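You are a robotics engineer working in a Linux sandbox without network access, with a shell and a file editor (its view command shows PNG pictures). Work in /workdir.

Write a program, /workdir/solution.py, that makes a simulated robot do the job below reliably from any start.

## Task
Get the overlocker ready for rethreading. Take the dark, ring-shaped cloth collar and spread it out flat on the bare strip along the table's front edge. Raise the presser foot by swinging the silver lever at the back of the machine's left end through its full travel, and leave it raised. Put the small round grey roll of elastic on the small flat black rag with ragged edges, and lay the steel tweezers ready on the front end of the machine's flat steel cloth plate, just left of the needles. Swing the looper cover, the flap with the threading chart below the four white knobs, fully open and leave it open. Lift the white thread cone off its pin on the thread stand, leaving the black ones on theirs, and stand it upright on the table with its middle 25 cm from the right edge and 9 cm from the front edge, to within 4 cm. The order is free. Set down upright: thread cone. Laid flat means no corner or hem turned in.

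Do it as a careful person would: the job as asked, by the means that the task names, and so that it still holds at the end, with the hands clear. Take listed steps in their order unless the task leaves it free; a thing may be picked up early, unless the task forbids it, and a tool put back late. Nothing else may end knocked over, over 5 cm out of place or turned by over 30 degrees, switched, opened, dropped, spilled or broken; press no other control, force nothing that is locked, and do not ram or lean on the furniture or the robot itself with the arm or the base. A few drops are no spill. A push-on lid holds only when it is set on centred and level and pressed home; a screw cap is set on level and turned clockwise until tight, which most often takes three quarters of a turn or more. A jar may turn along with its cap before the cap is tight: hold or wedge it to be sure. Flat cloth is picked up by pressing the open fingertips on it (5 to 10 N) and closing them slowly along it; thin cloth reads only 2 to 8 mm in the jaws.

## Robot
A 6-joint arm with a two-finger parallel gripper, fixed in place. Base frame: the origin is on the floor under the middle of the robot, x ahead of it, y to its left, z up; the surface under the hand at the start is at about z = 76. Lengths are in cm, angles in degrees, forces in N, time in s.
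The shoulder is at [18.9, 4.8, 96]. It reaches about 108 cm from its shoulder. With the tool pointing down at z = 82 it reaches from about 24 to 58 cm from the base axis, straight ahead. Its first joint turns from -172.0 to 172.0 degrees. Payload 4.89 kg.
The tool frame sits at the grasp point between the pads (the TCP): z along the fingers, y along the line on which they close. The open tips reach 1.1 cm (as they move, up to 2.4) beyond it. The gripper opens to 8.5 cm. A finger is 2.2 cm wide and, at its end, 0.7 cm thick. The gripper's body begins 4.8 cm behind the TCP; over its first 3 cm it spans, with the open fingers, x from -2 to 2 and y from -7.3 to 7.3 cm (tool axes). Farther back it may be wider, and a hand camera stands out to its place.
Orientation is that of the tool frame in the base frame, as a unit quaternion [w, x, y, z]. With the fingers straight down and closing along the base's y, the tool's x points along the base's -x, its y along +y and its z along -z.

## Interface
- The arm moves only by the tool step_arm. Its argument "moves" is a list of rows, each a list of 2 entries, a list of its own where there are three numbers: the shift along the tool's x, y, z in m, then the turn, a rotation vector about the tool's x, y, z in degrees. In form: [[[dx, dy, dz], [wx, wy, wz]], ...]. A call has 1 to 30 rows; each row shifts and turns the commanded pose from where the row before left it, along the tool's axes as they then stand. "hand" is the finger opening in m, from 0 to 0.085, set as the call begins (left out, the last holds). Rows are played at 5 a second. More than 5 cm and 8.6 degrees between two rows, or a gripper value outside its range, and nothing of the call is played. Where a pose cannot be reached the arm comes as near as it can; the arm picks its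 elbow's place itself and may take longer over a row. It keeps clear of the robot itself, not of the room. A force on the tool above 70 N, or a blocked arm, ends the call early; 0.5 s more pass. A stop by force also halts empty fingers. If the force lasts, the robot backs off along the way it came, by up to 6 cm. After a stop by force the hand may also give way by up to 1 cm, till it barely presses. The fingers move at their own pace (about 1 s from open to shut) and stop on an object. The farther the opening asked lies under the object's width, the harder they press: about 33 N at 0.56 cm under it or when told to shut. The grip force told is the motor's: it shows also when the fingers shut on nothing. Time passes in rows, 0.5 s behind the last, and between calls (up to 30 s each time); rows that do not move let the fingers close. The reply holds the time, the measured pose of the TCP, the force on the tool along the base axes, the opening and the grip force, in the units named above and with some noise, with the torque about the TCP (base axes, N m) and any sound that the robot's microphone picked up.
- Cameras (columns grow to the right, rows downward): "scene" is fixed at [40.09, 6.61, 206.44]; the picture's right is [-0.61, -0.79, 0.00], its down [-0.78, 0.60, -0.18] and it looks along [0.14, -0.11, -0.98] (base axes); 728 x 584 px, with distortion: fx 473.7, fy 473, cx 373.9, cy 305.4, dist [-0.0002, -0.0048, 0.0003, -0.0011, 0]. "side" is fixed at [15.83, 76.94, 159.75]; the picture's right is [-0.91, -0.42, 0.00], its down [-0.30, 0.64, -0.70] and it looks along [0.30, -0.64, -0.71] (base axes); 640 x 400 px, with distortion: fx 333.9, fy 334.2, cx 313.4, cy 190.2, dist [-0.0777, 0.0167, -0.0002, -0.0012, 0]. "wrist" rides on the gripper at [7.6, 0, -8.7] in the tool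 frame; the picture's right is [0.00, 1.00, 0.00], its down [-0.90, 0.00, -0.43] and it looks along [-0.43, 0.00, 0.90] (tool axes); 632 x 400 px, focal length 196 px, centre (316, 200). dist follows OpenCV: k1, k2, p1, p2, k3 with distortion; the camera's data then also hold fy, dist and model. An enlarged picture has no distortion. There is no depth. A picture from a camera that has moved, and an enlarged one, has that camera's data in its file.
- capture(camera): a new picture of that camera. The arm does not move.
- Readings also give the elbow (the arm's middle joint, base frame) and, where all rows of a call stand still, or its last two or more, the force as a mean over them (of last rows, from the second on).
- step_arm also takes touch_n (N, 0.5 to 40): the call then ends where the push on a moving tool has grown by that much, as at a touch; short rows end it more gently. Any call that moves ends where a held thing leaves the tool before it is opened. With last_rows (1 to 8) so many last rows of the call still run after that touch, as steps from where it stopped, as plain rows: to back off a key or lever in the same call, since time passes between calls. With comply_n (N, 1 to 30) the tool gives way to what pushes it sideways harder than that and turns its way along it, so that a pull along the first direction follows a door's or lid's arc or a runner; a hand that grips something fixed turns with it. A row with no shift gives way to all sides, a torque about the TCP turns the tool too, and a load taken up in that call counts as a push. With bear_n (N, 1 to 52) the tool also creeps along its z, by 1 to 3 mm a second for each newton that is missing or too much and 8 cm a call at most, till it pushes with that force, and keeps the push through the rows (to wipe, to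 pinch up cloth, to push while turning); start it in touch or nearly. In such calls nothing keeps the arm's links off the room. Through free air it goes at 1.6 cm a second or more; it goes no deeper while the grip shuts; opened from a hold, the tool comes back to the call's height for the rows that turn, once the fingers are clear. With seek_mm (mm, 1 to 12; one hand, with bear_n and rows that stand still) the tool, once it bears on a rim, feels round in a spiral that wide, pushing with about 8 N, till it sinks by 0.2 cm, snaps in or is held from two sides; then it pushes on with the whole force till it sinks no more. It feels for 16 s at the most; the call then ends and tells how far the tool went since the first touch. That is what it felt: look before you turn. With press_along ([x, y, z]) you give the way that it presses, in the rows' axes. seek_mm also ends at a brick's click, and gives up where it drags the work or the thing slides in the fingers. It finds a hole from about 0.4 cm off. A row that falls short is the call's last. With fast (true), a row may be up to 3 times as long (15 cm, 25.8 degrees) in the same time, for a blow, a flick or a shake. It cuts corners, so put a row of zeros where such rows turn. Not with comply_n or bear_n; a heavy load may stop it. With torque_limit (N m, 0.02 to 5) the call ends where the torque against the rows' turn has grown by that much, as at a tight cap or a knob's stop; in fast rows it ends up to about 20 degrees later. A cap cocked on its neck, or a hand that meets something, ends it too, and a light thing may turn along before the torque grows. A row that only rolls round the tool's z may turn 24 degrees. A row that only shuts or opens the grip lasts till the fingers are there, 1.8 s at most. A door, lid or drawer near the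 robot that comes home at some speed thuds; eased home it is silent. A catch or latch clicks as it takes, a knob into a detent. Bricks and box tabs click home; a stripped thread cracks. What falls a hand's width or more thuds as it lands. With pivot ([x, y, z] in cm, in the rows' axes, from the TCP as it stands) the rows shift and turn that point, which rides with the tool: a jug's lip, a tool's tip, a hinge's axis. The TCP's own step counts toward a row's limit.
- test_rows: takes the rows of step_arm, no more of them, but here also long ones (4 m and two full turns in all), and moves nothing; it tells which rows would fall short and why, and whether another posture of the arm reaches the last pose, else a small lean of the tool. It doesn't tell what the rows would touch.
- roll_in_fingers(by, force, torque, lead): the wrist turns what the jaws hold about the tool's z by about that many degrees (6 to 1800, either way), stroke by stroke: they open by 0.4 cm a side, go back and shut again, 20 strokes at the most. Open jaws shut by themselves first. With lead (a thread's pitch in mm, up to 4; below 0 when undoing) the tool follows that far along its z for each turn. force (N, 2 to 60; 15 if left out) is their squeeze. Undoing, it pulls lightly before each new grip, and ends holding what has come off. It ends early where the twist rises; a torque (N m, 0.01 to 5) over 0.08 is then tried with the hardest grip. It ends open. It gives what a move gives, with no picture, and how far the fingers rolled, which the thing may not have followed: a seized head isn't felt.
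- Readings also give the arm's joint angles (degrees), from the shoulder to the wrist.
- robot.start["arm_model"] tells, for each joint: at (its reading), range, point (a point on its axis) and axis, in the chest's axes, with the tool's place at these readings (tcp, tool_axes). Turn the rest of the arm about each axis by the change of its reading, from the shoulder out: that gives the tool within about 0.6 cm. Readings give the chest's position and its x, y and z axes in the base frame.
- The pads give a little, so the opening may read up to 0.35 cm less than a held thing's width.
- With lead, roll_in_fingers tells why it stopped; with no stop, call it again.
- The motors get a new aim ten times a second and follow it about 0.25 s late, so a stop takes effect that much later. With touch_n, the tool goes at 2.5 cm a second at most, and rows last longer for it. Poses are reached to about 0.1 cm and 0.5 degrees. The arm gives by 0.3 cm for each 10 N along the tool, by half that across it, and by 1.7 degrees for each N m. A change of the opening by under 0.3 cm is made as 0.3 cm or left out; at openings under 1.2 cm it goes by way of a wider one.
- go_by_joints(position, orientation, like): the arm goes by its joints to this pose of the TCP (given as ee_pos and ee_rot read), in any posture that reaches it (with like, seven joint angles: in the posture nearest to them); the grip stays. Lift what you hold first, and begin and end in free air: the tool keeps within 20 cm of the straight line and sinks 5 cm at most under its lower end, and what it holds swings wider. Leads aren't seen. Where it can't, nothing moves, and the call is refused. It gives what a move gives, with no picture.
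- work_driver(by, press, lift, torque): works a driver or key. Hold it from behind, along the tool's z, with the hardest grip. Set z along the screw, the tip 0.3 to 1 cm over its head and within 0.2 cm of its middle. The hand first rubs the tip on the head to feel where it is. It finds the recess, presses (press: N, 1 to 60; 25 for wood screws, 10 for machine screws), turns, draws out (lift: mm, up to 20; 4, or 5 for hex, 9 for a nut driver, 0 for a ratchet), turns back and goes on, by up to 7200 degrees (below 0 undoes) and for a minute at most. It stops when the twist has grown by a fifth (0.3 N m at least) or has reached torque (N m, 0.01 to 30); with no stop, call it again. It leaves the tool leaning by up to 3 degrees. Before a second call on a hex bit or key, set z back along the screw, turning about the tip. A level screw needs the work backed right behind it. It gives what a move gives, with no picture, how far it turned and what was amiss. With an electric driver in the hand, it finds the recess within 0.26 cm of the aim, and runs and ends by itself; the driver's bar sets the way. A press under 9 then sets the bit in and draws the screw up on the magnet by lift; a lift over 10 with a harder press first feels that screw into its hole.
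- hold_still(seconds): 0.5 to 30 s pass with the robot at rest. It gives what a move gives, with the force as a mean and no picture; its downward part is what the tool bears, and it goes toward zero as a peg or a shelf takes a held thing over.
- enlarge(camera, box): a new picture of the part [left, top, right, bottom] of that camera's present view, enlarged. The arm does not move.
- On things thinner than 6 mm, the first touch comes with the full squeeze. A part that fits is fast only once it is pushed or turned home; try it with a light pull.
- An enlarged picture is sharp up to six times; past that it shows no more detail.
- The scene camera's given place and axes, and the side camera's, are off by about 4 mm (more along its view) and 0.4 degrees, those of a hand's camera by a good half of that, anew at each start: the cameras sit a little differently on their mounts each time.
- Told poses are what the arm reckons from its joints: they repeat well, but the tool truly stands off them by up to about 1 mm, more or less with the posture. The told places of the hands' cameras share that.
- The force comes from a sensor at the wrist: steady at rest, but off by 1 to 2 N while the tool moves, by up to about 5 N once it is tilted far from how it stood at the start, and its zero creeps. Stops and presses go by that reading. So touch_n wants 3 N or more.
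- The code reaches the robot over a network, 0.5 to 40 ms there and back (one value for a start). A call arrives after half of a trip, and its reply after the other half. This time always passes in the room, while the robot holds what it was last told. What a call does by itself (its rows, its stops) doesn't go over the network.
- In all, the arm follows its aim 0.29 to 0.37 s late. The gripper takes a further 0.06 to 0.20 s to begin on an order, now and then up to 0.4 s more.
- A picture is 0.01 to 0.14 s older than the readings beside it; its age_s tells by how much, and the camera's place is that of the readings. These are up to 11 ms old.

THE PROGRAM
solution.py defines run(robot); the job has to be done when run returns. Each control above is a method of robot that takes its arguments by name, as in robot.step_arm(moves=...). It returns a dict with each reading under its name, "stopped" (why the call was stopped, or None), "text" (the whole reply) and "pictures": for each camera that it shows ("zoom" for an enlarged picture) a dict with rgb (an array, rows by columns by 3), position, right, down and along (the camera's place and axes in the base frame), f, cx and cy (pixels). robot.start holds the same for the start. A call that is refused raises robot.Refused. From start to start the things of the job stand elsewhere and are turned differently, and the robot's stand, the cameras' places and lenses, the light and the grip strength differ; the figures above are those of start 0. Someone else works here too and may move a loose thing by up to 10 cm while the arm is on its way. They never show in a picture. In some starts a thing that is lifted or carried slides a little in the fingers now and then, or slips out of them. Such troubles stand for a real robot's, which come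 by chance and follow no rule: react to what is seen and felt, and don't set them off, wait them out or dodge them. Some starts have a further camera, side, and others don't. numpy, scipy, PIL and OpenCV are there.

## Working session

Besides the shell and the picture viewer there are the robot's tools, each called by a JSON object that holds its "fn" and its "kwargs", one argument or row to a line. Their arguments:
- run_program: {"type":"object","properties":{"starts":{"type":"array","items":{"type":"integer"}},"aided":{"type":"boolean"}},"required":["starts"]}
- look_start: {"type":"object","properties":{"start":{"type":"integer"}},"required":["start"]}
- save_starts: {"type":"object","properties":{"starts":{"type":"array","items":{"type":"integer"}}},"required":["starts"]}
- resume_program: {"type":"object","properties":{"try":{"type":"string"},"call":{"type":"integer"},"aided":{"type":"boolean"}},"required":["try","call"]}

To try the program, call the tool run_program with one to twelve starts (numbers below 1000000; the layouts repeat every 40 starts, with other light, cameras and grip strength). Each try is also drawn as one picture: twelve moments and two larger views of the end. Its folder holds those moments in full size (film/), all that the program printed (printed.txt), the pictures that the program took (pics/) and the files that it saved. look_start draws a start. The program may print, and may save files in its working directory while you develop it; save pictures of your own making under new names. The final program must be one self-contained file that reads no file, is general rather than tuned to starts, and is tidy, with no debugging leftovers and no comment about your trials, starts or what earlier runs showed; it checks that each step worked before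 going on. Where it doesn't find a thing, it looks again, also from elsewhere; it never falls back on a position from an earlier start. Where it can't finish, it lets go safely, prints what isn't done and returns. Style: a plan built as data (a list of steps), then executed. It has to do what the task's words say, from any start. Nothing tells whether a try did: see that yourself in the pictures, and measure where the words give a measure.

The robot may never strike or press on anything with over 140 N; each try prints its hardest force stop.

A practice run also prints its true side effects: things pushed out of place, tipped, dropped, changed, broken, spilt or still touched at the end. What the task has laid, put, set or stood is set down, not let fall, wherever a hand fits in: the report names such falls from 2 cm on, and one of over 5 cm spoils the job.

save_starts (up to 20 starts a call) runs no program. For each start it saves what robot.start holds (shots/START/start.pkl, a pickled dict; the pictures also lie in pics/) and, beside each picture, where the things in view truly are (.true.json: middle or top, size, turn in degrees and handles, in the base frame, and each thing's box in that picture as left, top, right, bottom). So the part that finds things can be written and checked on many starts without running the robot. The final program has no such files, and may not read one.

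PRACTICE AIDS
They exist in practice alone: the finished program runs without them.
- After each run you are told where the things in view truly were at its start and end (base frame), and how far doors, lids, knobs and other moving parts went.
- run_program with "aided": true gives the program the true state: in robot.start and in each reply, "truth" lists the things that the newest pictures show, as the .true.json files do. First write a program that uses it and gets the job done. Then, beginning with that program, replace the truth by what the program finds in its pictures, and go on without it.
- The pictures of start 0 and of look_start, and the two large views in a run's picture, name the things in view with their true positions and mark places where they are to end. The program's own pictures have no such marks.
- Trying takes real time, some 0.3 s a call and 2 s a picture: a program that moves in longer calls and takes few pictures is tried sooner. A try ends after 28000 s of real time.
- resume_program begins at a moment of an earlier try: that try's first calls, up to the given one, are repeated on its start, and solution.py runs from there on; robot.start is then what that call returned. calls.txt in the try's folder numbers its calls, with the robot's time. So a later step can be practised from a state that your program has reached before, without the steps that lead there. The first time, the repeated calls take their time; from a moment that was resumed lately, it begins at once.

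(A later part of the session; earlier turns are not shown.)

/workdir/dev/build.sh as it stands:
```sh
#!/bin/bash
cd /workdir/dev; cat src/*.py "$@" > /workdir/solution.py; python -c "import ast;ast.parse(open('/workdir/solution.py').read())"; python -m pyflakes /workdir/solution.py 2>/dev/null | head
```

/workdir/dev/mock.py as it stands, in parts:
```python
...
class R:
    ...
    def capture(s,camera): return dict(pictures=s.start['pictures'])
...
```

View /workdir/dev/m.png

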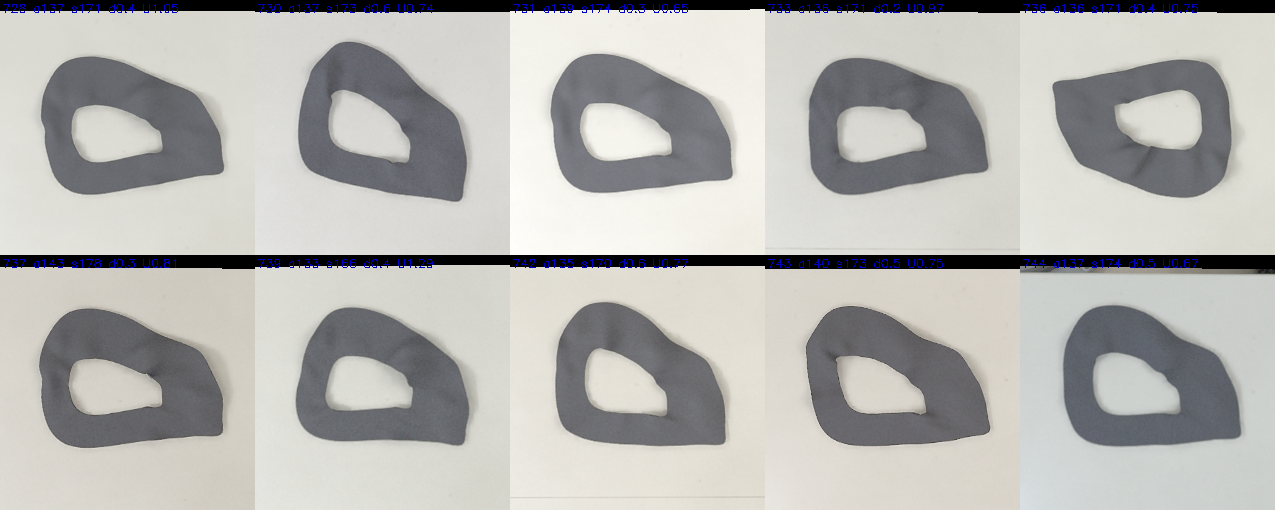

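```bash
cd /workdir/runs; sed -n 40,100p 064_start731/calls.txt | tr '\n' ';'; echo; ls 064_start731/pics | grep png | tr '\n' ' '; echo; cat ../dev/zs.py; cat ../dev/h13.py; cat ../dev/devlog.py
```

```text
40 61.6 s step_arm;41 62.6 s step_arm;42 64.2 s step_arm;43 64.2 s enlarge;44 67.7 s step_arm;45 67.7 s enlarge;46 69.7 s step_arm;47 69.7 s enlarge;48 72.8 s step_arm;49 74.8 s step_arm;50 76.8 s step_arm;51 78.8 s step_arm;52 80.9 s step_arm;53 81.9 s step_arm;54 83.7 s step_arm;55 83.7 s test_rows;56 87.9 s step_arm;57 90.7 s step_arm;58 92.3 s step_arm;59 92.3 s enlarge;60 94.4 s step_arm;61 94.4 s enlarge;62 97.8 s step_arm;63 99.8 s step_arm;64 101.6 s step_arm;65 102.8 s step_arm;66 104.8 s step_arm;67 107.6 s step_arm;68 107.6 s enlarge;69 110.6 s step_arm;70 112.0 s step_arm;71 114.9 s step_arm;72 115.7 s step_arm;73 117.1 s step_arm;74 118.3 s step_arm;75 121.7 s step_arm;76 123.1 s step_arm;77 124.7 s step_arm;78 124.7 s enlarge;79 126.1 s step_arm;80 127.8 s step_arm;81 130.2 s step_arm;82 130.2 s enlarge;83 136.0 s step_arm;84 137.4 s step_arm;85 142.9 s step_arm;86 144.0 s step_arm;87 148.3 s step_arm;88 149.1 s step_arm;89 151.5 s step_arm;90 151.5 s enlarge;91 153.7 s step_arm;92 155.9 s step_arm;93 156.0 s enlarge;94 157.7 s step_arm;95 159.4 s step_arm;96 160.2 s step_arm;97 162.0 s step_arm;98 165.4 s step_arm;99 167.5 s step_arm;100 168.7 s step_arm;
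000_scene.png 000_side.png 000_wrist.png 001_wrist.png 002_scene.png 005_zoom.png 009_zoom.png 011_zoom.png 013_zoom.png 016_zoom.png 018_zoom.png 020_zoom.png 033_zoom.png 037_zoom.png 052_zoom.png 055_zoom.png 057_zoom.png 072_zoom.png 075_zoom.png 084_zoom.png 096_zoom.png 101_zoom.png 111_zoom.png 114_zoom.png 130_zoom.png 133_zoom.png 135_zoom.png 145_zoom.png 154_zoom.png 161_zoom.png 163_zoom.png 165_zoom.png 169_zoom.png 173_zoom.png 176_zoom.png 179_zoom.png 
import sys,glob,cv2,numpy as np
from logs import sheet
d=sys.argv[1]; a,b=int(sys.argv[2]),int(sys.argv[3]); w=int(sys.argv[4]) if len(sys.argv)>4 else 316
fs=sorted(glob.glob(f'/workdir/runs/{d}/pics/*_zoom.png'))
T=[]
for f in fs[a:b]:
    im=cv2.imread(f); h=int(w*400/632); s=min(w/im.shape[1],h/im.shape[0]); im=cv2.resize(im,None,fx=s,fy=s,interpolation=cv2.INTER_AREA); o=np.zeros((h,w,3),np.uint8); o[:im.shape[0],:im.shape[1]]=im[:h,:w]
    cv2.putText(o,f.split('/')[-1][:3],(2,12),0,0.45,(0,0,255),1); T.append(o)
sheet(T,1280//w); print(len(fs))

def run(robot):
    print(robot.start['text'][:900])


# dev logging
import pickle as _pk, functools as _ft, time as _tm, traceback as _tb
np.set_printoptions(precision=2,suppress=True,linewidth=200)
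def note(*a): open('log.txt','a').write(' '.join(str(x) for x in a)+'\n')
_H={}
def _wrap(name):
    f=globals()[name]
    def g(*a,**k):
        r=f(*a,**k); s=r
        if name=='find_collar' and r is not None: c=r[0]; s='area %.1f spread %.1f fit %.0f dent %.2f kink %.3f U %.2f mid %s cut %s'%(c.area,c.spread,c.fit,c.dent,c.kink,c.unevenness(),c.middle,r[1])
        if name=='find_knobs': s=r is not None
        note('   ',name,'#%d'%_H.get('n',0),s); return r
    globals()[name]=g
for _n in 'camera_offset find_table find_knobs find_rag find_roll find_tweezers find_cone find_lying_cone grip_lying_cone find_draped_band find_collar cone_in_hand pick_tweezers cover_is_ajar smooth_out lay_out_again'.split(): _wrap(_n)
_zoom=Hand.zoom
def _z(self,*a,**k):
    v=_zoom(self,*a,**k); _H['n']=_H.get('n',0)+1
    w=View.__new__(View); w.__dict__.update(v.__dict__); d=dict(v.__dict__); d['rgb']=cv2.imencode('.jpg',v.rgb[...,::-1].astype(np.uint8),[1,95])[1]; d['tone']=None
    with open('views.pkl','ab') as f: _pk.dump((_H['n'],d,a,self.place,self.axes,self.frame.origin,self.frame.azimuth),f)
    return v
Hand.zoom=_z
_play=Hand.play
def _p(self,rows,opening=None,**o):
    try: return _play(self,rows,opening,**o)
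    finally:
        R=self.reading; note('      play',len(rows),opening,{k:v for k,v in o.items() if k!='press_along'} or '',self.place,'F',R['force'],'op',R['opening'],'t',R['clock'],(R['stopped'] or '')[:70])
Hand.play=_p
def _c(step):
    def act(job): note('STEP',step.goal); step.act(job)
    def check(job): r=step.check(job); note('CHECK',step.goal,r); return r
    return step._replace(act=act,check=check)
PLAN=[_c(s) for s in PLAN]; SURVEY=_c(SURVEY)
```

```bash
cd /workdir/dev && cp ../solution.py final_a.py && cat > ../solution.py <<'E'
def run(robot):
    print(robot.start['text'][:700])
    robot.capture(camera="wrist")
    robot.capture(camera="scene")
E
for s in 733 737; do grep -n -B9 -A1 test_rows ../runs/064_start$s/calls.txt | head -12 | tr '\n' ';'; echo; done
```

```text
177-177 295.2 s step_arm;178-178 295.2 s enlarge;179-179 298.0 s step_arm;180-180 300.0 s step_arm;181-181 302.0 s step_arm;182-182 303.3 s step_arm;183-183 304.9 s step_arm;184-184 305.9 s step_arm;185-185 307.8 s step_arm;186:186 307.8 s test_rows;187-187 312.0 s step_arm;--;
46-46 67.8 s step_arm;47-47 67.8 s enlarge;48-48 71.0 s step_arm;49-49 73.1 s step_arm;50-50 75.2 s step_arm;51-51 77.3 s step_arm;52-52 79.2 s step_arm;53-53 80.3 s step_arm;54-54 82.0 s step_arm;55:55 82.0 s test_rows;56-56 86.3 s step_arm;--;
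```

{"fn": "resume_program", "kwargs": {
  "try": "064_start731",
  "call": 52
}}

```text
start 731: the program ran to its end; ended at 81 s after 2 calls; force stops 0; side effects: none; picture: runs/065_start731/film.png
truly, at the start (base frame, cm): collar middle [63.3, 18.1, 80.2], its own corners [[61.8, 20.7, 76.1], [60.1, 13.6, 77.1], [66.8, 13.4, 82.6], [68.8, 22.5, 76.3]], 67% lying open; sewing table front top [35.5, 11.0, 76.0], turned -90.0 degrees; foot lifter lever middle [83.0, 14.8, 95.0], turned to -0.0 degrees (shut 0.0, open 40.0); elastic roll middle [49.8, -2.3, 76.6], turned 24.0 degrees; rag middle [60.3, -27.3, 76.2], its own corners [[58.2, -18.6, 76.1], [55.4, -33.9, 76.2], [66.0, -34.8, 76.1], [64.4, -20.1, 76.1]], 100% lying open; tweezers middle [57.2, -7.4, 76.4], turned -82.0 degrees; cloth plate top [66.0, 13.0, 82.5], turned -90.0 degrees; looper cover middle [66.7, -3.3, 84.5], turned to -0.0 degrees (shut 0.0, open 80.0); part-used thread cone middle [78.2, -37.4, 98.4], turned -30.0 degrees; lamp head middle [65.2, 7.8, 108.6], turned to 0.0 degrees (shut -50.0, open 50.0); lamp neck middle [74.7, -3.2, 105.2], turned to 0.0 degrees (shut -25.0, open 70.0); left needle tension knob middle [65.8, 0.1, 93.7], turned to 0.0 degrees (shut -120.0, open 120.0); foot pressure screw middle [75.8, 9.0, 100.6], turned to 0.0 degrees (shut -180.0, open 180.0); right needle tension knob middle [65.8, -3.1, 93.7], turned to 0.0 degrees (shut -120.0, open 120.0); machine thread middle [80.1, -5.2, 107.5]; machine thread middle [78.0, -9.7, 107.5]
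truly, at the end (base frame, cm): collar middle [35.4, 41.8, 76.3], its own corners [[31.5, 47.9, 76.1], [28.7, 36.4, 76.1], [40.1, 36.0, 76.1], [39.9, 51.5, 76.1]], 100% lying open; sewing table front top [35.5, 11.0, 76.0], turned -90.0 degrees; foot lifter lever middle [83.0, 14.8, 95.0], turned to -0.0 degrees (shut 0.0, open 40.0); elastic roll middle [60.5, -27.2, 76.7], turned 23.0 degrees; rag middle [60.2, -27.5, 76.2], its own corners [[58.1, -18.9, 76.1], [55.3, -34.2, 76.2], [65.9, -35.0, 76.1], [64.3, -20.3, 76.1]], 100% lying open; tweezers middle [44.9, 2.4, 76.4], turned -93.0 degrees; cloth plate top [66.0, 13.0, 82.5], turned -90.0 degrees; looper cover middle [66.7, -3.3, 84.5], turned to -0.0 degrees (shut 0.0, open 80.0); part-used thread cone middle [78.2, -37.4, 98.4], turned -30.0 degrees; cloth trimming middle [62.2, 3.2, 76.6]; cloth trimming middle [63.0, 3.2, 76.6]; trimmings tray middle [63.4, 3.2, 76.6], turned -90.0 degrees; cloth trimming middle [63.8, 3.2, 76.6]; cloth trimming middle [64.6, 3.2, 76.6]; taped pin magnet middle [60.8, -5.5, 76.8], turned -96.0 degrees; threading wire middle [60.8, -8.7, 76.2], turned -102.0 degrees
truly, parts that move: foot lifter lever turns from 0 (shut) to 40 (open) degrees: -0 at the start, -0 to -0 on the way, -0 at the end; looper cover turns from 0 (shut) to 80 (open) degrees: -0 at the start, -0 to -0 on the way, -0 at the end; lamp head turns from -50 (shut) to 50 (open) degrees: 0 at the start, 0 to 0 on the way, 0 at the end; lamp neck turns from -25 (shut) to 70 (open) degrees: 0 at the start, 0 to 0 on the way, 0 at the end; left needle tension knob turns from -120 (shut) to 120 (open) degrees: 0 at the start, 0 to 0 on the way, 0 at the end; foot pressure screw turns from -180 (shut) to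 180 (open) degrees: 0 at the start, 0 to 0 on the way, 0 at the end; right needle tension knob turns from -120 (shut) to 120 (open) degrees: 0 at the start, 0 to 0 on the way, 0 at the end; upper looper tension knob turns from -120 (shut) to 120 (open) degrees: 0 at the start, 0 to 0 on the way, 0 at the end
clock: 80.9
ee_pos: [45.6, 9.13, 82.06]
ee_rot: [0.003, 0.652, 0.758, 0.003]
force: [-0.7, -0.6, 0.0]
moment: [0.1, -0.08, 0.04]
opening: 0.0
grasp_force: 25.4
joint angles: [-6.4, 7.4, 0.0, 137.2, 145.1, 89.9, 75.0]
elbow: [11.51, 0.1, 138.09]
joints allow a turn about the tool's z of: [100.0, -250.0]
chest position: [0.0, 0.0, 96.01]
chest axes: [[1.0, 0.0001, 0.0], [-0.0001, 1.0, 0.0], [0.0, 0.0, 1.0]]
stopped in row 7: the held thing left the tool; the commanded pose is now the measured one
```

```bash
cd /workdir/dev && ./build.sh && cmp ../solution.py final_a.py && cmp ../solution.py ../runs/064_start731/solution.py && echo same
```

```text
same
```

{"fn": "run_program", "kwargs": {
  "starts": [745,747,749,750,751,752,753,756,757,758]
}}

```text
start 745: the program ran to its end; ended at 236 s after 135 calls; force stops 0; side effects: none; picture: runs/066_start745/film.png
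truly, at the start (base frame, cm): collar middle [63.3, 8.1, 80.2], its own corners [[61.8, 10.7, 76.1], [60.1, 3.6, 77.1], [66.8, 3.4, 82.6], [68.8, 12.4, 76.3]], 67% lying open; sewing table front top [35.5, 1.0, 76.0], turned -90.0 degrees; foot lifter lever middle [83.0, 4.8, 95.0], turned to -0.0 degrees (shut 0.0, open 40.0); elastic roll middle [51.1, -19.4, 76.6], turned 20.0 degrees; rag middle [60.2, -37.3, 76.2], its own corners [[58.2, -28.6, 76.1], [55.3, -43.9, 76.2], [65.9, -44.8, 76.1], [64.4, -30.1, 76.1]], 100% lying open; tweezers middle [57.2, -17.4, 76.4], turned -82.0 degrees; cloth plate top [66.0, 3.0, 82.5], turned -90.0 degrees; looper cover middle [66.7, -13.4, 84.5], turned to -0.0 degrees (shut 0.0, open 80.0); part-used thread cone middle [78.2, -47.4, 98.4], turned -30.0 degrees; machine thread middle [70.8, -28.5, 106.5]; machine thread middle [74.2, -25.7, 106.5]; needle magnet middle [70.4, -26.5, 98.8], turned -70.0 degrees; lower looper tension knob middle [65.8, -19.5, 93.7], turned to 0.0 degrees (shut -120.0, open 120.0); upper looper tension knob middle [65.8, -16.3, 93.7], turned to 0.0 degrees (shut -120.0, open 120.0); lamp head middle [65.2, -2.2, 108.6], turned to 0.0 degrees (shut -50.0, open 50.0); right needle tension knob middle [65.8, -13.1, 93.7], turned to 0.0 degrees (shut -120.0, open 120.0)
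truly, at the end (base frame, cm): collar middle [36.7, 32.2, 76.3], its own corners [[32.6, 38.4, 76.1], [30.4, 27.0, 76.1], [41.6, 26.1, 76.1], [41.1, 41.6, 76.1]], 100% lying open; sewing table front top [35.5, 1.0, 76.0], turned -90.0 degrees; foot lifter lever middle [83.0, 3.9, 92.6], turned to 40.0 degrees (shut 0.0, open 40.0); elastic roll middle [60.5, -37.1, 76.7], turned 20.0 degrees; rag middle [60.2, -37.8, 76.1], its own corners [[58.1, -29.1, 76.1], [55.4, -44.4, 76.1], [66.0, -45.2, 76.1], [64.3, -30.5, 76.1]], 100% lying open; tweezers middle [66.2, 3.3, 82.9], turned -122.0 degrees; cloth plate top [66.0, 3.0, 82.5], turned -90.0 degrees; looper cover middle [59.8, -13.4, 79.2], turned to 80.0 degrees (shut 0.0, open 80.0); part-used thread cone middle [31.3, -34.7, 82.4], turned -4.0 degrees
truly, parts that move: foot lifter lever turns from 0 (shut) to 40 (open) degrees: -0 at the start, -0 to 40 on the way, 40 at the end; looper cover turns from 0 (shut) to 80 (open) degrees: -0 at the start, -0 to 80 on the way, 80 at the end; lower looper tension knob turns from -120 (shut) to 120 (open) degrees: 0 at the start, 0 to 0 on the way, 0 at the end; upper looper tension knob turns from -120 (shut) to 120 (open) degrees: 0 at the start, 0 to 0 on the way, 0 at the end; lamp head turns from -50 (shut) to 50 (open) degrees: 0 at the start, 0 to 0 on the way, 0 at the end; right needle tension knob turns from -120 (shut) to 120 (open) degrees: 0 at the start, 0 to 0 on the way, 0 at the end; needle bar slides from 0 (shut) to 20 (open) mm: 0 at the start, 0 to 0 on the way, 0 at the end; left needle tension knob turns from -120 (shut) to 120 (open) degrees: 0 at the start, 0 to 0 on the way, 0 at the end
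All done.

start 747: the program ran to its end; ended at 229 s after 135 calls; force stops 0; side effects: none; picture: runs/066_start747/film.png
truly, at the start (base frame, cm): collar middle [63.3, 8.1, 80.2], its own corners [[61.8, 10.7, 76.1], [60.1, 3.6, 77.1], [66.8, 3.4, 82.6], [68.8, 12.4, 76.3]], 67% lying open; sewing table front top [35.5, 1.0, 76.0], turned -90.0 degrees; foot lifter lever middle [83.0, 4.8, 95.0], turned to -0.0 degrees (shut 0.0, open 40.0); elastic roll middle [53.9, -23.2, 76.6], turned 123.0 degrees; rag middle [60.2, -37.3, 76.2], its own corners [[58.2, -28.6, 76.1], [55.3, -43.9, 76.2], [65.9, -44.8, 76.1], [64.4, -30.1, 76.1]], 100% lying open; tweezers middle [44.0, -22.6, 76.4], turned -71.0 degrees; cloth plate top [66.0, 3.0, 82.5], turned -90.0 degrees; looper cover middle [66.7, -13.4, 84.5], turned to -0.0 degrees (shut 0.0, open 80.0); part-used thread cone middle [78.2, -47.4, 98.4], turned -30.0 degrees; lamp head middle [65.2, -2.2, 108.6], turned to 0.0 degrees (shut -50.0, open 50.0); lamp neck middle [74.7, -13.2, 105.2], turned to 0.0 degrees (shut -25.0, open 70.0); machine thread middle [78.0, -19.7, 107.5]; machine thread middle [80.1, -15.2, 107.5]; left needle tension knob middle [65.8, -9.9, 93.7], turned to 0.0 degrees (shut -120.0, open 120.0); machine thread middle [70.8, -28.5, 106.5]; machine thread middle [74.2, -25.7, 106.5]
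truly, at the end (base frame, cm): collar middle [37.2, 31.3, 76.4], its own corners [[33.8, 38.2, 76.4], [30.3, 27.0, 76.1], [41.3, 24.7, 76.1], [42.7, 40.0, 76.1]], 100% lying open; sewing table front top [35.5, 1.0, 76.0], turned -90.0 degrees; foot lifter lever middle [83.0, 3.9, 92.6], turned to 40.0 degrees (shut 0.0, open 40.0); elastic roll middle [60.4, -37.1, 76.7], turned 123.0 degrees; rag middle [60.2, -37.2, 76.1], its own corners [[58.2, -28.6, 76.1], [55.3, -43.8, 76.2], [65.9, -44.8, 76.1], [64.4, -30.1, 76.1]], 100% lying open; tweezers middle [65.7, 3.6, 82.9], turned 57.0 degrees; cloth plate top [66.0, 3.0, 82.5], turned -90.0 degrees; looper cover middle [59.8, -13.4, 79.2], turned to 80.0 degrees (shut 0.0, open 80.0); part-used thread cone middle [32.0, -35.6, 82.4], turned -5.0 degrees
truly, parts that move: foot lifter lever turns from 0 (shut) to 40 (open) degrees: -0 at the start, -0 to 40 on the way, 40 at the end; looper cover turns from 0 (shut) to 80 (open) degrees: -0 at the start, -0 to 80 on the way, 80 at the end; lamp head turns from -50 (shut) to 50 (open) degrees: 0 at the start, 0 to 0 on the way, 0 at the end; lamp neck turns from -25 (shut) to 70 (open) degrees: 0 at the start, 0 to 0 on the way, 0 at the end; left needle tension knob turns from -120 (shut) to 120 (open) degrees: 0 at the start, 0 to 0 on the way, 0 at the end; right needle tension knob turns from -120 (shut) to 120 (open) degrees: 0 at the start, 0 to 0 on the way, 0 at the end; upper looper tension knob turns from -120 (shut) to 120 (open) degrees: 0 at the start, 0 to 0 on the way, 0 at the end; lower looper tension knob turns from -120 (shut) to 120 (open) degrees: 0 at the start, 0 to 0 on the way, 0 at the end
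All done.

start 749: the program ran to its end; ended at 707 s after 391 calls; force stops 0; side effects: none; picture: runs/066_start749/film.png
truly, at the start (base frame, cm): collar middle [63.3, 8.1, 80.2], its own corners [[61.8, 10.7, 76.1], [60.1, 3.6, 77.1], [66.8, 3.4, 82.6], [68.8, 12.4, 76.3]], 67% lying open; sewing table front top [35.5, 1.0, 76.0], turned -90.0 degrees; foot lifter lever middle [83.0, 4.8, 95.0], turned to -0.0 degrees (shut 0.0, open 40.0); elastic roll middle [45.4, -18.6, 76.6], turned 100.0 degrees; rag middle [60.2, -37.3, 76.2], its own corners [[58.2, -28.6, 76.1], [55.3, -43.9, 76.2], [65.9, -44.8, 76.1], [64.4, -30.1, 76.1]], 100% lying open; tweezers middle [57.2, -17.4, 76.4], turned -82.0 degrees; cloth plate top [66.0, 3.0, 82.5], turned -90.0 degrees; looper cover middle [66.7, -13.4, 84.5], turned to -0.0 degrees (shut 0.0, open 80.0); part-used thread cone middle [78.2, -47.4, 98.4], turned -30.0 degrees; lamp head middle [65.2, -2.2, 108.6], turned to 0.0 degrees (shut -50.0, open 50.0); foot pressure screw middle [75.8, -1.0, 100.6], turned to 0.0 degrees (shut -180.0, open 180.0); left needle tension knob middle [65.8, -9.9, 93.7], turned to 0.0 degrees (shut -120.0, open 120.0); lamp neck middle [74.7, -13.2, 105.2], turned to 0.0 degrees (shut -25.0, open 70.0); right needle tension knob middle [65.8, -13.1, 93.7], turned to 0.0 degrees (shut -120.0, open 120.0); upper looper tension knob middle [65.8, -16.3, 93.7], turned to 0.0 degrees (shut -120.0, open 120.0); needle bar middle [69.1, -1.6, 87.6], slid to 0.0 (shut 0.0, open 2.0)
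truly, at the end (base frame, cm): collar middle [36.4, 23.0, 76.3], its own corners [[32.0, 28.9, 76.6], [30.2, 17.3, 76.1], [41.5, 17.5, 76.1], [40.1, 32.8, 76.1]], 100% lying open; sewing table front top [35.5, 1.0, 76.0], turned -90.0 degrees; foot lifter lever middle [83.0, 3.9, 92.6], turned to 40.0 degrees (shut 0.0, open 40.0); elastic roll middle [60.3, -37.4, 76.7], turned 100.0 degrees; rag middle [60.3, -37.6, 76.1], its own corners [[58.3, -28.9, 76.1], [55.3, -44.2, 76.2], [65.9, -45.2, 76.1], [64.5, -30.5, 76.1]], 100% lying open; tweezers middle [66.2, 3.3, 82.9], turned -122.0 degrees; cloth plate top [66.0, 3.0, 82.5], turned -90.0 degrees; looper cover middle [59.8, -13.4, 79.2], turned to 80.0 degrees (shut 0.0, open 80.0); part-used thread cone middle [30.7, -36.5, 82.4], turned -6.0 degrees
truly, parts that move: foot lifter lever turns from 0 (shut) to 40 (open) degrees: -0 at the start, -0 to 40 on the way, 40 at the end; looper cover turns from 0 (shut) to 80 (open) degrees: -0 at the start, -0 to 80 on the way, 80 at the end; lamp head turns from -50 (shut) to 50 (open) degrees: 0 at the start, 0 to 0 on the way, 0 at the end; foot pressure screw turns from -180 (shut) to 180 (open) degrees: 0 at the start, 0 to 0 on the way, 0 at the end; left needle tension knob turns from -120 (shut) to 120 (open) degrees: 0 at the start, 0 to 0 on the way, 0 at the end; lamp neck turns from -25 (shut) to 70 (open) degrees: 0 at the start, 0 to 0 on the way, 0 at the end; right needle tension knob turns from -120 (shut) to 120 (open) degrees: 0 at the start, 0 to 0 on the way, 0 at the end; upper looper tension knob turns from -120 (shut) to 120 (open) degrees: 0 at the start, 0 to 0 on the way, 0 at the end
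All done.

start 750: the program ran to its end; ended at 235 s after 137 calls; force stops 0; side effects: none; picture: runs/066_start750/film.png
truly, at the start (base frame, cm): collar middle [63.3, 18.1, 80.2], its own corners [[61.8, 20.7, 76.1], [60.1, 13.6, 77.1], [66.8, 13.4, 82.6], [68.8, 22.5, 76.3]], 67% lying open; sewing table front top [35.5, 11.0, 76.0], turned -90.0 degrees; foot lifter lever middle [83.0, 14.8, 95.0], turned to -0.0 degrees (shut 0.0, open 40.0); elastic roll middle [47.4, -2.1, 76.6], turned -151.0 degrees; rag middle [60.3, -27.3, 76.2], its own corners [[58.2, -18.6, 76.1], [55.4, -33.9, 76.2], [66.0, -34.8, 76.1], [64.4, -20.1, 76.1]], 100% lying open; tweezers middle [54.4, 3.8, 76.4], turned 82.0 degrees; cloth plate top [66.0, 13.0, 82.5], turned -90.0 degrees; looper cover middle [66.7, -3.3, 84.5], turned to -0.0 degrees (shut 0.0, open 80.0); part-used thread cone middle [78.2, -37.4, 98.4], turned -30.0 degrees; machine thread middle [70.8, -18.5, 106.5]; machine thread middle [74.2, -15.7, 106.5]; needle magnet middle [70.4, -16.5, 98.8], turned -70.0 degrees; lower looper tension knob middle [65.8, -9.5, 93.7], turned to 0.0 degrees (shut -120.0, open 120.0); lamp button middle [76.7, -15.3, 100.9], slid to -0.0 (shut 0.0, open 0.2); machine thread middle [78.0, -9.7, 107.5]; upper looper tension knob middle [65.8, -6.3, 93.7], turned to 0.0 degrees (shut -120.0, open 120.0)
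truly, at the end (base frame, cm): collar middle [35.8, 42.6, 76.3], its own corners [[31.5, 48.6, 76.2], [29.6, 37.0, 76.1], [41.0, 37.0, 76.1], [39.8, 52.4, 76.1]], 100% lying open; sewing table front top [35.5, 11.0, 76.0], turned -90.0 degrees; foot lifter lever middle [83.0, 13.9, 92.6], turned to 40.0 degrees (shut 0.0, open 40.0); elastic roll middle [60.1, -27.2, 76.7], turned -150.0 degrees; rag middle [60.3, -27.2, 76.1], its own corners [[58.2, -18.6, 76.1], [55.3, -33.9, 76.2], [65.9, -34.8, 76.1], [64.5, -20.1, 76.1]], 100% lying open; tweezers middle [65.9, 13.5, 82.9], turned 57.0 degrees; cloth plate top [66.0, 13.0, 82.5], turned -90.0 degrees; looper cover middle [59.8, -3.3, 79.2], turned to 80.0 degrees (shut 0.0, open 80.0); part-used thread cone middle [30.4, -25.2, 82.4], turned 16.0 degrees
truly, parts that move: foot lifter lever turns from 0 (shut) to 40 (open) degrees: -0 at the start, -0 to 40 on the way, 40 at the end; looper cover turns from 0 (shut) to 80 (open) degrees: -0 at the start, -0 to 80 on the way, 80 at the end; lower looper tension knob turns from -120 (shut) to 120 (open) degrees: 0 at the start, 0 to 0 on the way, 0 at the end; lamp button slides from 0 (shut) to 2 (open) mm: -0 at the start, -0 to -0 on the way, -0 at the end; upper looper tension knob turns from -120 (shut) to 120 (open) degrees: 0 at the start, 0 to 0 on the way, 0 at the end; right needle tension knob turns from -120 (shut) to 120 (open) degrees: 0 at the start, 0 to 0 on the way, 0 at the end; tweezers arm turns from 0 (shut) to 4 (open) degrees: -0 at the start, -0 to 4.4 on the way, -0 at the end; needle bar slides from 0 (shut) to 20 (open) mm: 0 at the start, 0 to 0 on the way, 0 at the end
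All done.

start 751: the program ran to its end; ended at 270 s after 153 calls; force stops 0; side effects: none; picture: runs/066_start751/film.png
truly, at the start (base frame, cm): collar middle [63.3, -1.9, 80.2], its own corners [[61.8, 0.7, 76.1], [60.1, -6.4, 77.1], [66.8, -6.6, 82.6], [68.8, 2.5, 76.3]], 67% lying open; sewing table front top [35.5, -9.0, 76.0], turned -90.0 degrees; foot lifter lever middle [83.0, -5.2, 95.0], turned to -0.0 degrees (shut 0.0, open 40.0); elastic roll middle [50.1, -26.3, 76.6], turned -177.0 degrees; rag middle [60.3, -47.3, 76.2], its own corners [[58.2, -38.6, 76.1], [55.4, -53.9, 76.2], [66.0, -54.8, 76.1], [64.4, -40.1, 76.1]], 100% lying open; tweezers middle [55.6, -30.6, 76.4], turned -86.0 degrees; cloth plate top [66.0, -7.0, 82.5], turned -90.0 degrees; looper cover middle [66.7, -23.3, 84.5], turned to -0.0 degrees (shut 0.0, open 80.0); part-used thread cone middle [78.2, -57.4, 98.4], turned -30.0 degrees
truly, at the end (base frame, cm): collar middle [35.9, 21.9, 76.3], its own corners [[31.8, 28.0, 76.1], [29.4, 16.5, 76.1], [40.8, 16.2, 76.1], [40.2, 31.7, 76.1]], 100% lying open; sewing table front top [35.5, -9.0, 76.0], turned -90.0 degrees; foot lifter lever middle [83.0, -6.1, 92.6], turned to 40.0 degrees (shut 0.0, open 40.0); elastic roll middle [60.5, -47.2, 76.7], turned -178.0 degrees; rag middle [60.2, -47.6, 76.1], its own corners [[58.2, -38.9, 76.1], [55.4, -54.2, 76.2], [66.0, -55.1, 76.1], [64.4, -40.4, 76.1]], 100% lying open; tweezers middle [65.7, -6.5, 83.2], turned 59.0 degrees; cloth plate top [66.0, -7.0, 82.5], turned -90.0 degrees; looper cover middle [59.8, -23.3, 79.2], turned to 80.0 degrees (shut 0.0, open 80.0); part-used thread cone middle [30.4, -45.9, 82.4], turned -6.0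 degrees
truly, parts that move: foot lifter lever turns from 0 (shut) to 40 (open) degrees: -0 at the start, -0 to 40 on the way, 40 at the end; looper cover turns from 0 (shut) to 80 (open) degrees: -0 at the start, -0 to 80 on the way, 80 at the end; lamp head turns from -50 (shut) to 50 (open) degrees: 0 at the start, 0 to 0 on the way, 0 at the end; lower looper tension knob turns from -120 (shut) to 120 (open) degrees: 0 at the start, 0 to 0 on the way, 0 at the end; upper looper tension knob turns from -120 (shut) to 120 (open) degrees: 0 at the start, 0 to 0 on the way, 0 at the end; needle bar slides from 0 (shut) to 20 (open) mm: 0 at the start, 0 to 0 on the way, 0 at the end; left needle tension knob turns from -120 (shut) to 120 (open) degrees: 0 at the start, 0 to 0 on the way, 0 at the end; presser foot slides from 0 (shut) to 8 (open) mm: -0 at the start, -0 to 8 on the way, 8 at the end
lay the tweezers on the cloth plate: Trouble('stopped in row 10: the held thing left the tool; the commanded pose is now the measured one')
All done.

start 752: the program ran to its end; ended at 428 s after 241 calls; force stops 0; side effects: none; picture: runs/066_start752/film.png
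truly, at the start (base frame, cm): collar middle [63.3, 18.1, 80.2], its own corners [[61.8, 20.7, 76.1], [60.1, 13.6, 77.1], [66.8, 13.4, 82.6], [68.8, 22.4, 76.3]], 67% lying open; sewing table front top [35.5, 11.0, 76.0], turned -90.0 degrees; foot lifter lever middle [83.0, 14.8, 95.0], turned to -0.0 degrees (shut 0.0, open 40.0); elastic roll middle [53.8, -7.6, 76.6], turned -90.0 degrees; rag middle [60.3, -27.3, 76.2], its own corners [[58.2, -18.6, 76.1], [55.3, -33.9, 76.2], [65.9, -34.8, 76.1], [64.4, -20.1, 76.1]], 100% lying open; tweezers middle [41.5, -6.9, 76.4], turned 46.0 degrees; cloth plate top [66.0, 13.0, 82.5], turned -90.0 degrees; looper cover middle [66.7, -3.4, 84.5], turned to -0.0 degrees (shut 0.0, open 80.0); part-used thread cone middle [78.2, -37.4, 98.4], turned -30.0 degrees; lamp head middle [65.2, 7.8, 108.6], turned to 0.0 degrees (shut -50.0, open 50.0); foot pressure screw middle [75.8, 9.0, 100.6], turned to 0.0 degrees (shut -180.0, open 180.0)
truly, at the end (base frame, cm): collar middle [34.7, 43.4, 76.2], its own corners [[29.3, 48.3, 76.1], [29.5, 36.6, 76.1], [40.5, 38.9, 76.1], [36.7, 53.9, 76.1]], 100% lying open; sewing table front top [35.5, 11.0, 76.0], turned -90.0 degrees; foot lifter lever middle [83.0, 13.9, 92.6], turned to 40.0 degrees (shut 0.0, open 40.0); elastic roll middle [60.4, -27.3, 76.7], turned -90.0 degrees; rag middle [60.2, -26.9, 76.1], its own corners [[58.2, -18.2, 76.1], [55.3, -33.5, 76.2], [65.9, -34.5, 76.1], [64.5, -19.7, 76.1]], 100% lying open; tweezers middle [65.9, 13.4, 82.9], turned 56.0 degrees; cloth plate top [66.0, 13.0, 82.5], turned -90.0 degrees; looper cover middle [59.8, -3.4, 79.2], turned to 80.0 degrees (shut 0.0, open 80.0); part-used thread cone middle [30.9, -25.0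, 82.4], turned 9.0 degrees
truly, parts that move: foot lifter lever turns from 0 (shut) to 40 (open) degrees: -0 at the start, -0 to 40 on the way, 40 at the end; looper cover turns from 0 (shut) to 80 (open) degrees: -0 at the start, -0 to 80 on the way, 80 at the end; lamp head turns from -50 (shut) to 50 (open) degrees: 0 at the start, 0 to 0 on the way, 0 at the end; foot pressure screw turns from -180 (shut) to 180 (open) degrees: 0 at the start, 0 to 0 on the way, 0 at the end; left needle tension knob turns from -120 (shut) to 120 (open) degrees: 0 at the start, 0 to 0 on the way, 0 at the end; needle bar slides from 0 (shut) to 20 (open) mm: 0 at the start, 0 to 0 on the way, 0 at the end; tweezers arm turns from 0 (shut) to 4 (open) degrees: -0 at the start, -0 to 4.4 on the way, -0 at the end; presser foot slides from 0 (shut) to 8 (open) mm: -0 at the start, -0 to 8 on the way, 8 at the end
spread the collar flat on the front strip: Trouble('the fingers closed to 0.00 cm, which is not the thing')
All done.

start 753: the program ran to its end; ended at 4775 s after 2632 calls; force stops 0; side effects: none; picture: runs/066_start753/film.png
truly, at the start (base frame, cm): collar middle [63.3, 8.1, 80.2], its own corners [[61.8, 10.7, 76.1], [60.1, 3.6, 77.1], [66.8, 3.4, 82.6], [68.8, 12.5, 76.3]], 67% lying open; sewing table front top [35.5, 1.0, 76.0], turned -90.0 degrees; foot lifter lever middle [83.0, 4.8, 95.0], turned to -0.0 degrees (shut 0.0, open 40.0); elastic roll middle [49.8, -18.9, 76.6], turned -177.0 degrees; rag middle [60.3, -37.3, 76.2], its own corners [[58.2, -28.6, 76.1], [55.4, -43.9, 76.2], [66.0, -44.8, 76.1], [64.4, -30.1, 76.1]], 100% lying open; tweezers middle [57.2, -17.4, 76.4], turned -82.0 degrees; cloth plate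 top [66.0, 3.0, 82.5], turned -90.0 degrees; looper cover middle [66.7, -13.3, 84.5], turned to -0.0 degrees (shut 0.0, open 80.0); part-used thread cone middle [78.2, -47.4, 98.4], turned -30.0 degrees; lamp head middle [65.2, -2.2, 108.6], turned to 0.0 degrees (shut -50.0, open 50.0); foot pressure screw middle [75.8, -1.0, 100.6], turned to 0.0 degrees (shut -180.0, open 180.0); left needle tension knob middle [65.8, -9.9, 93.7], turned to 0.0 degrees (shut -120.0, open 120.0); lamp neck middle [74.7, -13.2, 105.2], turned to 0.0 degrees (shut -25.0, open 70.0); right needle tension knob middle [65.8, -13.1, 93.7], turned to 0.0 degrees (shut -120.0, open 120.0); needle bar middle [69.1, -1.6, 87.6], slid to 0.0 (shut 0.0, open 2.0); upper looper tension knob middle [65.8, -16.3, 93.7], turned to 0.0 degrees (shut -120.0, open 120.0)
truly, at the end (base frame, cm): collar middle [34.7, 31.2, 76.4], its own corners [[40.5, 35.3, 76.2], [37.8, 24.3, 76.6], [29.5, 26.9, 76.1], [33.8, 41.5, 76.1]], 100% lying open; sewing table front top [35.5, 1.0, 76.0], turned -90.0 degrees; foot lifter lever middle [83.0, 3.9, 92.6], turned to 40.0 degrees (shut 0.0, open 40.0); elastic roll middle [60.4, -37.2, 76.7], turned -177.0 degrees; rag middle [60.3, -37.7, 76.1], its own corners [[58.2, -29.0, 76.1], [55.3, -44.3, 76.1], [66.0, -45.3, 76.1], [64.4, -30.6, 76.1]], 100% lying open; tweezers middle [65.9, 3.4, 82.9], turned 57.0 degrees; cloth plate top [66.0, 3.0, 82.5], turned -90.0 degrees; looper cover middle [59.8, -13.3, 79.2], turned to 80.0 degrees (shut 0.0, open 80.0); part-used thread cone middle [30.9, -34.6, 82.4], turned -4.0 degrees
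truly, parts that move: foot lifter lever turns from 0 (shut) to 40 (open) degrees: -0 at the start, -0 to 40 on the way, 40 at the end; looper cover turns from 0 (shut) to 80 (open) degrees: -0 at the start, -0 to 80 on the way, 80 at the end; lamp head turns from -50 (shut) to 50 (open) degrees: 0 at the start, 0 to 0 on the way, 0 at the end; foot pressure screw turns from -180 (shut) to 180 (open) degrees: 0 at the start, 0 to 0 on the way, 0 at the end; left needle tension knob turns from -120 (shut) to 120 (open) degrees: 0 at the start, 0 to 0 on the way, 0 at the end; lamp neck turns from -25 (shut) to 70 (open) degrees: 0 at the start, 0 to 0 on the way, 0 at the end; right needle tension knob turns from -120 (shut) to 120 (open) degrees: 0 at the start, 0 to 0 on the way, 0 at the end; needle bar slides from 0 (shut) to 20 (open) mm: 0 at the start, 0 to 0 on the way, 0 at the end
spread the collar flat on the front strip: Trouble('the fingers closed to 0.00 cm, which is not the thing')
spread the collar flat on the front strip: Trouble('the fingers closed to 0.00 cm, which is not the thing')
spread the collar flat on the front strip: Trouble('the fingers closed to 0.00 cm, which is not the thing')
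spread the collar flat on the front strip: Trouble('the fingers closed to 0.00 cm, which is not the thing')
spread the collar flat on the front strip: Trouble('the fingers closed to 0.00 cm, which is not the thing')
spread the collar flat on the front strip: Trouble('the fingers closed to 0.00 cm, which is not the thing')
lay the tweezers on the cloth plate: Trouble('the fingers closed to 0.00 cm, which is not the thing')
spread the collar flat on the front strip: Trouble('the fingers closed to 0.00 cm, which is not the thing')
spread the collar flat on the front strip: Trouble('the fingers closed to 0.00 cm, which is not the thing')
Not done: spread the collar flat on the front strip

start 756: the program ran to its end; ended at 242 s after 143 calls; force stops 0; side effects: none; picture: runs/066_start756/film.png
truly, at the start (base frame, cm): collar middle [63.3, 18.1, 80.2], its own corners [[61.8, 20.7, 76.1], [60.1, 13.6, 77.1], [66.8, 13.4, 82.6], [68.8, 22.5, 76.3]], 67% lying open; sewing table front top [35.5, 11.0, 76.0], turned -90.0 degrees; foot lifter lever middle [83.0, 14.8, 95.0], turned to -0.0 degrees (shut 0.0, open 40.0); elastic roll middle [49.8, -10.7, 76.6], turned 38.0 degrees; rag middle [60.3, -27.3, 76.2], its own corners [[58.2, -18.6, 76.1], [55.4, -33.9, 76.2], [66.0, -34.8, 76.1], [64.4, -20.1, 76.1]], 100% lying open; tweezers middle [45.2, -4.8, 76.4], turned 91.0 degrees; cloth plate top [66.0, 13.0, 82.5], turned -90.0 degrees; looper cover middle [66.7, -3.3, 84.5], turned to -0.0 degrees (shut 0.0, open 80.0); part-used thread cone middle [78.2, -37.4, 98.4], turned -30.0 degrees; machine thread middle [70.8, -18.5, 106.5]; machine thread middle [74.2, -15.7, 106.5]; needle magnet middle [70.4, -16.5, 98.8], turned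 -70.0 degrees; lamp button middle [76.7, -15.3, 100.9], slid to -0.0 (shut 0.0, open 0.2); lower looper tension knob middle [65.8, -9.5, 93.7], turned to 0.0 degrees (shut -120.0, open 120.0); machine thread middle [78.0, -9.7, 107.5]; upper looper tension knob middle [65.8, -6.3, 93.7], turned to 0.0 degrees (shut -120.0, open 120.0)
truly, at the end (base frame, cm): collar middle [36.6, 40.2, 76.3], its own corners [[32.0, 46.0, 76.1], [30.5, 34.3, 76.1], [41.9, 34.9, 76.1], [40.0, 50.3, 76.1]], 100% lying open; sewing table front top [35.5, 11.0, 76.0], turned -90.0 degrees; foot lifter lever middle [83.0, 13.9, 92.6], turned to 40.0 degrees (shut 0.0, open 40.0); elastic roll middle [60.6, -27.2, 76.7], turned 38.0 degrees; rag middle [60.2, -27.5, 76.1], its own corners [[58.1, -18.9, 76.1], [55.4, -34.2, 76.2], [66.0, -35.0, 76.1], [64.3, -20.3, 76.1]], 100% lying open; tweezers middle [66.3, 13.3, 82.9], turned -122.0 degrees; cloth plate top [66.0, 13.0, 82.5], turned -90.0 degrees; looper cover middle [59.8, -3.3, 79.2], turned to 80.0 degrees (shut 0.0, open 80.0); part-used thread cone middle [30.8, -25.0, 82.4], turned 10.0 degrees
truly, parts that move: foot lifter lever turns from 0 (shut) to 40 (open) degrees: -0 at the start, -0 to 40 on the way, 40 at the end; looper cover turns from 0 (shut) to 80 (open) degrees: -0 at the start, -0 to 80 on the way, 80 at the end; lamp button slides from 0 (shut) to 2 (open) mm: -0 at the start, -0 to -0 on the way, -0 at the end; lower looper tension knob turns from -120 (shut) to 120 (open) degrees: 0 at the start, 0 to 0 on the way, 0 at the end; upper looper tension knob turns from -120 (shut) to 120 (open) degrees: 0 at the start, 0 to 0 on the way, 0 at the end; right needle tension knob turns from -120 (shut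) to 120 (open) degrees: 0 at the start, 0 to 0 on the way, 0 at the end; needle bar slides from 0 (shut) to 20 (open) mm: 0 at the start, 0 to 0 on the way, 0 at the end; tweezers arm turns from 0 (shut) to 4 (open) degrees: -0 at the start, -0 to 4.4 on the way, -0 at the end
All done.

start 757: the program ran to its end; ended at 780 s after 431 calls; force stops 0; side effects: none; picture: runs/066_start757/film.png
truly, at the start (base frame, cm): collar middle [63.3, 8.1, 80.2], its own corners [[61.8, 10.7, 76.1], [60.1, 3.6, 77.1], [66.8, 3.4, 82.6], [68.8, 12.4, 76.3]], 67% lying open; sewing table front top [35.5, 1.0, 76.0], turned -90.0 degrees; foot lifter lever middle [83.0, 4.8, 95.0], turned to -0.0 degrees (shut 0.0, open 40.0); elastic roll middle [46.0, -19.0, 76.6], turned -169.0 degrees; rag middle [60.2, -37.3, 76.2], its own corners [[58.2, -28.6, 76.1], [55.3, -43.9, 76.2], [65.9, -44.8, 76.1], [64.4, -30.1, 76.1]], 100% lying open; tweezers middle [50.6, -19.1, 76.4], turned -93.0 degrees; cloth plate top [66.0, 3.0, 82.5], turned -90.0 degrees; looper cover middle [66.7, -13.4, 84.5], turned to -0.0 degrees (shut 0.0, open 80.0); part-used thread cone middle [78.2, -47.4, 98.4], turned -30.0 degrees; lamp head middle [65.2, -2.2, 108.6], turned to 0.0 degrees (shut -50.0, open 50.0); foot pressure screw middle [75.8, -1.0, 100.6], turned to 0.0 degrees (shut -180.0, open 180.0)
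truly, at the end (base frame, cm): collar middle [38.8, 31.7, 76.3], its own corners [[43.3, 37.7, 76.1], [44.8, 26.5, 76.9], [33.7, 26.3, 76.1], [35.2, 41.6, 76.1]], 100% lying open; sewing table front top [35.5, 1.0, 76.0], turned -90.0 degrees; foot lifter lever middle [83.0, 3.9, 92.6], turned to 40.0 degrees (shut 0.0, open 40.0); elastic roll middle [60.6, -37.0, 76.7], turned -170.0 degrees; rag middle [60.3, -37.4, 76.2], its own corners [[58.3, -28.7, 76.1], [55.3, -44.0, 76.1], [65.9, -45.0, 76.1], [64.5, -30.3, 76.1]], 100% lying open; tweezers middle [66.1, 3.3, 82.9], turned -122.0 degrees; cloth plate top [66.0, 3.0, 82.5], turned -90.0 degrees; looper cover middle [59.8, -13.4, 79.2], turned to 80.0 degrees (shut 0.0, open 80.0); part-used thread cone middle [30.9, -35.6, 82.4], turned -2.0 degrees
truly, parts that move: foot lifter lever turns from 0 (shut) to 40 (open) degrees: -0 at the start, -0 to 40 on the way, 40 at the end; looper cover turns from 0 (shut) to 80 (open) degrees: -0 at the start, -0 to 80 on the way, 80 at the end; lamp head turns from -50 (shut) to 50 (open) degrees: 0 at the start, 0 to 0 on the way, 0 at the end; foot pressure screw turns from -180 (shut) to 180 (open) degrees: 0 at the start, 0 to 0 on the way, 0 at the end; needle bar slides from 0 (shut) to 20 (open) mm: 0 at the start, 0 to 0 on the way, 0 at the end; upper looper tension knob turns from -120 (shut) to 120 (open) degrees: 0 at the start, 0 to 0 on the way, 0 at the end; right needle tension knob turns from -120 (shut) to 120 (open) degrees: 0 at the start, 0 to 0 on the way, 0 at the end; lower looper tension knob turns from -120 (shut) to 120 (open) degrees: 0 at the start, 0 to 0 on the way, 0 at the end
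spread the collar flat on the front strip: Trouble('the fingers closed to 0.00 cm, which is not the thing')
spread the collar flat on the front strip: Trouble('the fingers closed to 0.00 cm, which is not the thing')
spread the collar flat on the front strip: Trouble('the fingers closed to 0.00 cm, which is not the thing')
lay the tweezers on the cloth plate: Trouble('stopped in row 3: the held thing left the tool; the commanded pose is now the measured one')
All done.

start 758: the program ran to its end; ended at 256 s after 151 calls; force stops 0; side effects: none; picture: runs/066_start758/film.png
truly, at the start (base frame, cm): collar middle [63.3, 18.1, 80.2], its own corners [[61.8, 20.7, 76.1], [60.1, 13.6, 77.1], [66.8, 13.4, 82.6], [68.8, 22.4, 76.3]], 67% lying open; sewing table front top [35.5, 11.0, 76.0], turned -90.0 degrees; foot lifter lever middle [83.0, 14.8, 95.0], turned to -0.0 degrees (shut 0.0, open 40.0); elastic roll middle [52.5, -13.4, 76.6], turned -148.0 degrees; rag middle [60.3, -27.3, 76.2], its own corners [[58.2, -18.6, 76.1], [55.3, -33.9, 76.2], [65.9, -34.8, 76.1], [64.4, -20.1, 76.1]], 100% lying open; tweezers middle [45.4, -7.9, 76.4], turned 81.0 degrees; cloth plate top [66.0, 13.0, 82.5], turned -90.0 degrees; looper cover middle [66.7, -3.4, 84.5], turned to -0.0 degrees (shut 0.0, open 80.0); part-used thread cone middle [78.2, -37.4, 98.4], turned -30.0 degrees; machine thread middle [70.8, -18.5, 106.5]; machine thread middle [74.2, -15.7, 106.5]; lamp head middle [65.2, 7.8, 108.6], turned to 0.0 degrees (shut -50.0, open 50.0); lamp neck middle [74.7, -3.2, 105.2], turned to 0.0 degrees (shut -25.0, open 70.0); machine thread middle [78.0, -9.7, 107.5]; needle magnet middle [70.4, -16.5, 98.8], turned -70.0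 degrees; machine thread middle [80.1, -5.2, 107.5]
truly, at the end (base frame, cm): collar middle [34.1, 40.4, 76.3], its own corners [[31.5, 47.4, 76.2], [26.6, 36.9, 76.5], [37.5, 33.6, 76.1], [40.7, 48.8, 76.1]], 100% lying open; sewing table front top [35.5, 11.0, 76.0], turned -90.0 degrees; foot lifter lever middle [83.0, 13.9, 92.6], turned to 40.0 degrees (shut 0.0, open 40.0); elastic roll middle [60.4, -27.0, 76.7], turned -148.0 degrees; rag middle [60.3, -28.0, 76.1], its own corners [[58.2, -19.3, 76.2], [55.4, -34.6, 76.1], [66.0, -35.5, 76.1], [64.4, -20.8, 76.1]], 100% lying open; tweezers middle [65.9, 13.7, 82.9], turned 57.0 degrees; cloth plate top [66.0, 13.0, 82.5], turned -90.0 degrees; looper cover middle [59.8, -3.4, 79.2], turned to 80.0 degrees (shut 0.0, open 80.0); part-used thread cone middle [30.1, -25.4, 82.4], turned 10.0 degrees
truly, parts that move: foot lifter lever turns from 0 (shut) to 40 (open) degrees: -0 at the start, -0 to 40 on the way, 40 at the end; looper cover turns from 0 (shut) to 80 (open) degrees: -0 at the start, -0 to 80 on the way, 80 at the end; lamp head turns from -50 (shut) to 50 (open) degrees: 0 at the start, 0 to 0 on the way, 0 at the end; lamp neck turns from -25 (shut) to 70 (open) degrees: 0 at the start, 0 to 0 on the way, 0 at the end; lower looper tension knob turns from -120 (shut) to 120 (open) degrees: 0 at the start, 0 to 0 on the way, 0 at the end; upper looper tension knob turns from -120 (shut) to 120 (open) degrees: 0 at the start, 0 to 0 on the way, 0 at the end; lamp button slides from 0 (shut) to 2 (open) mm: -0 at the start, -0 to -0 on the way, -0 at the end; needle bar slides from 0 (shut) to 20 (open) mm: 0 at the start, 0 to 0 on the way, 0 at the end
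All done.
```

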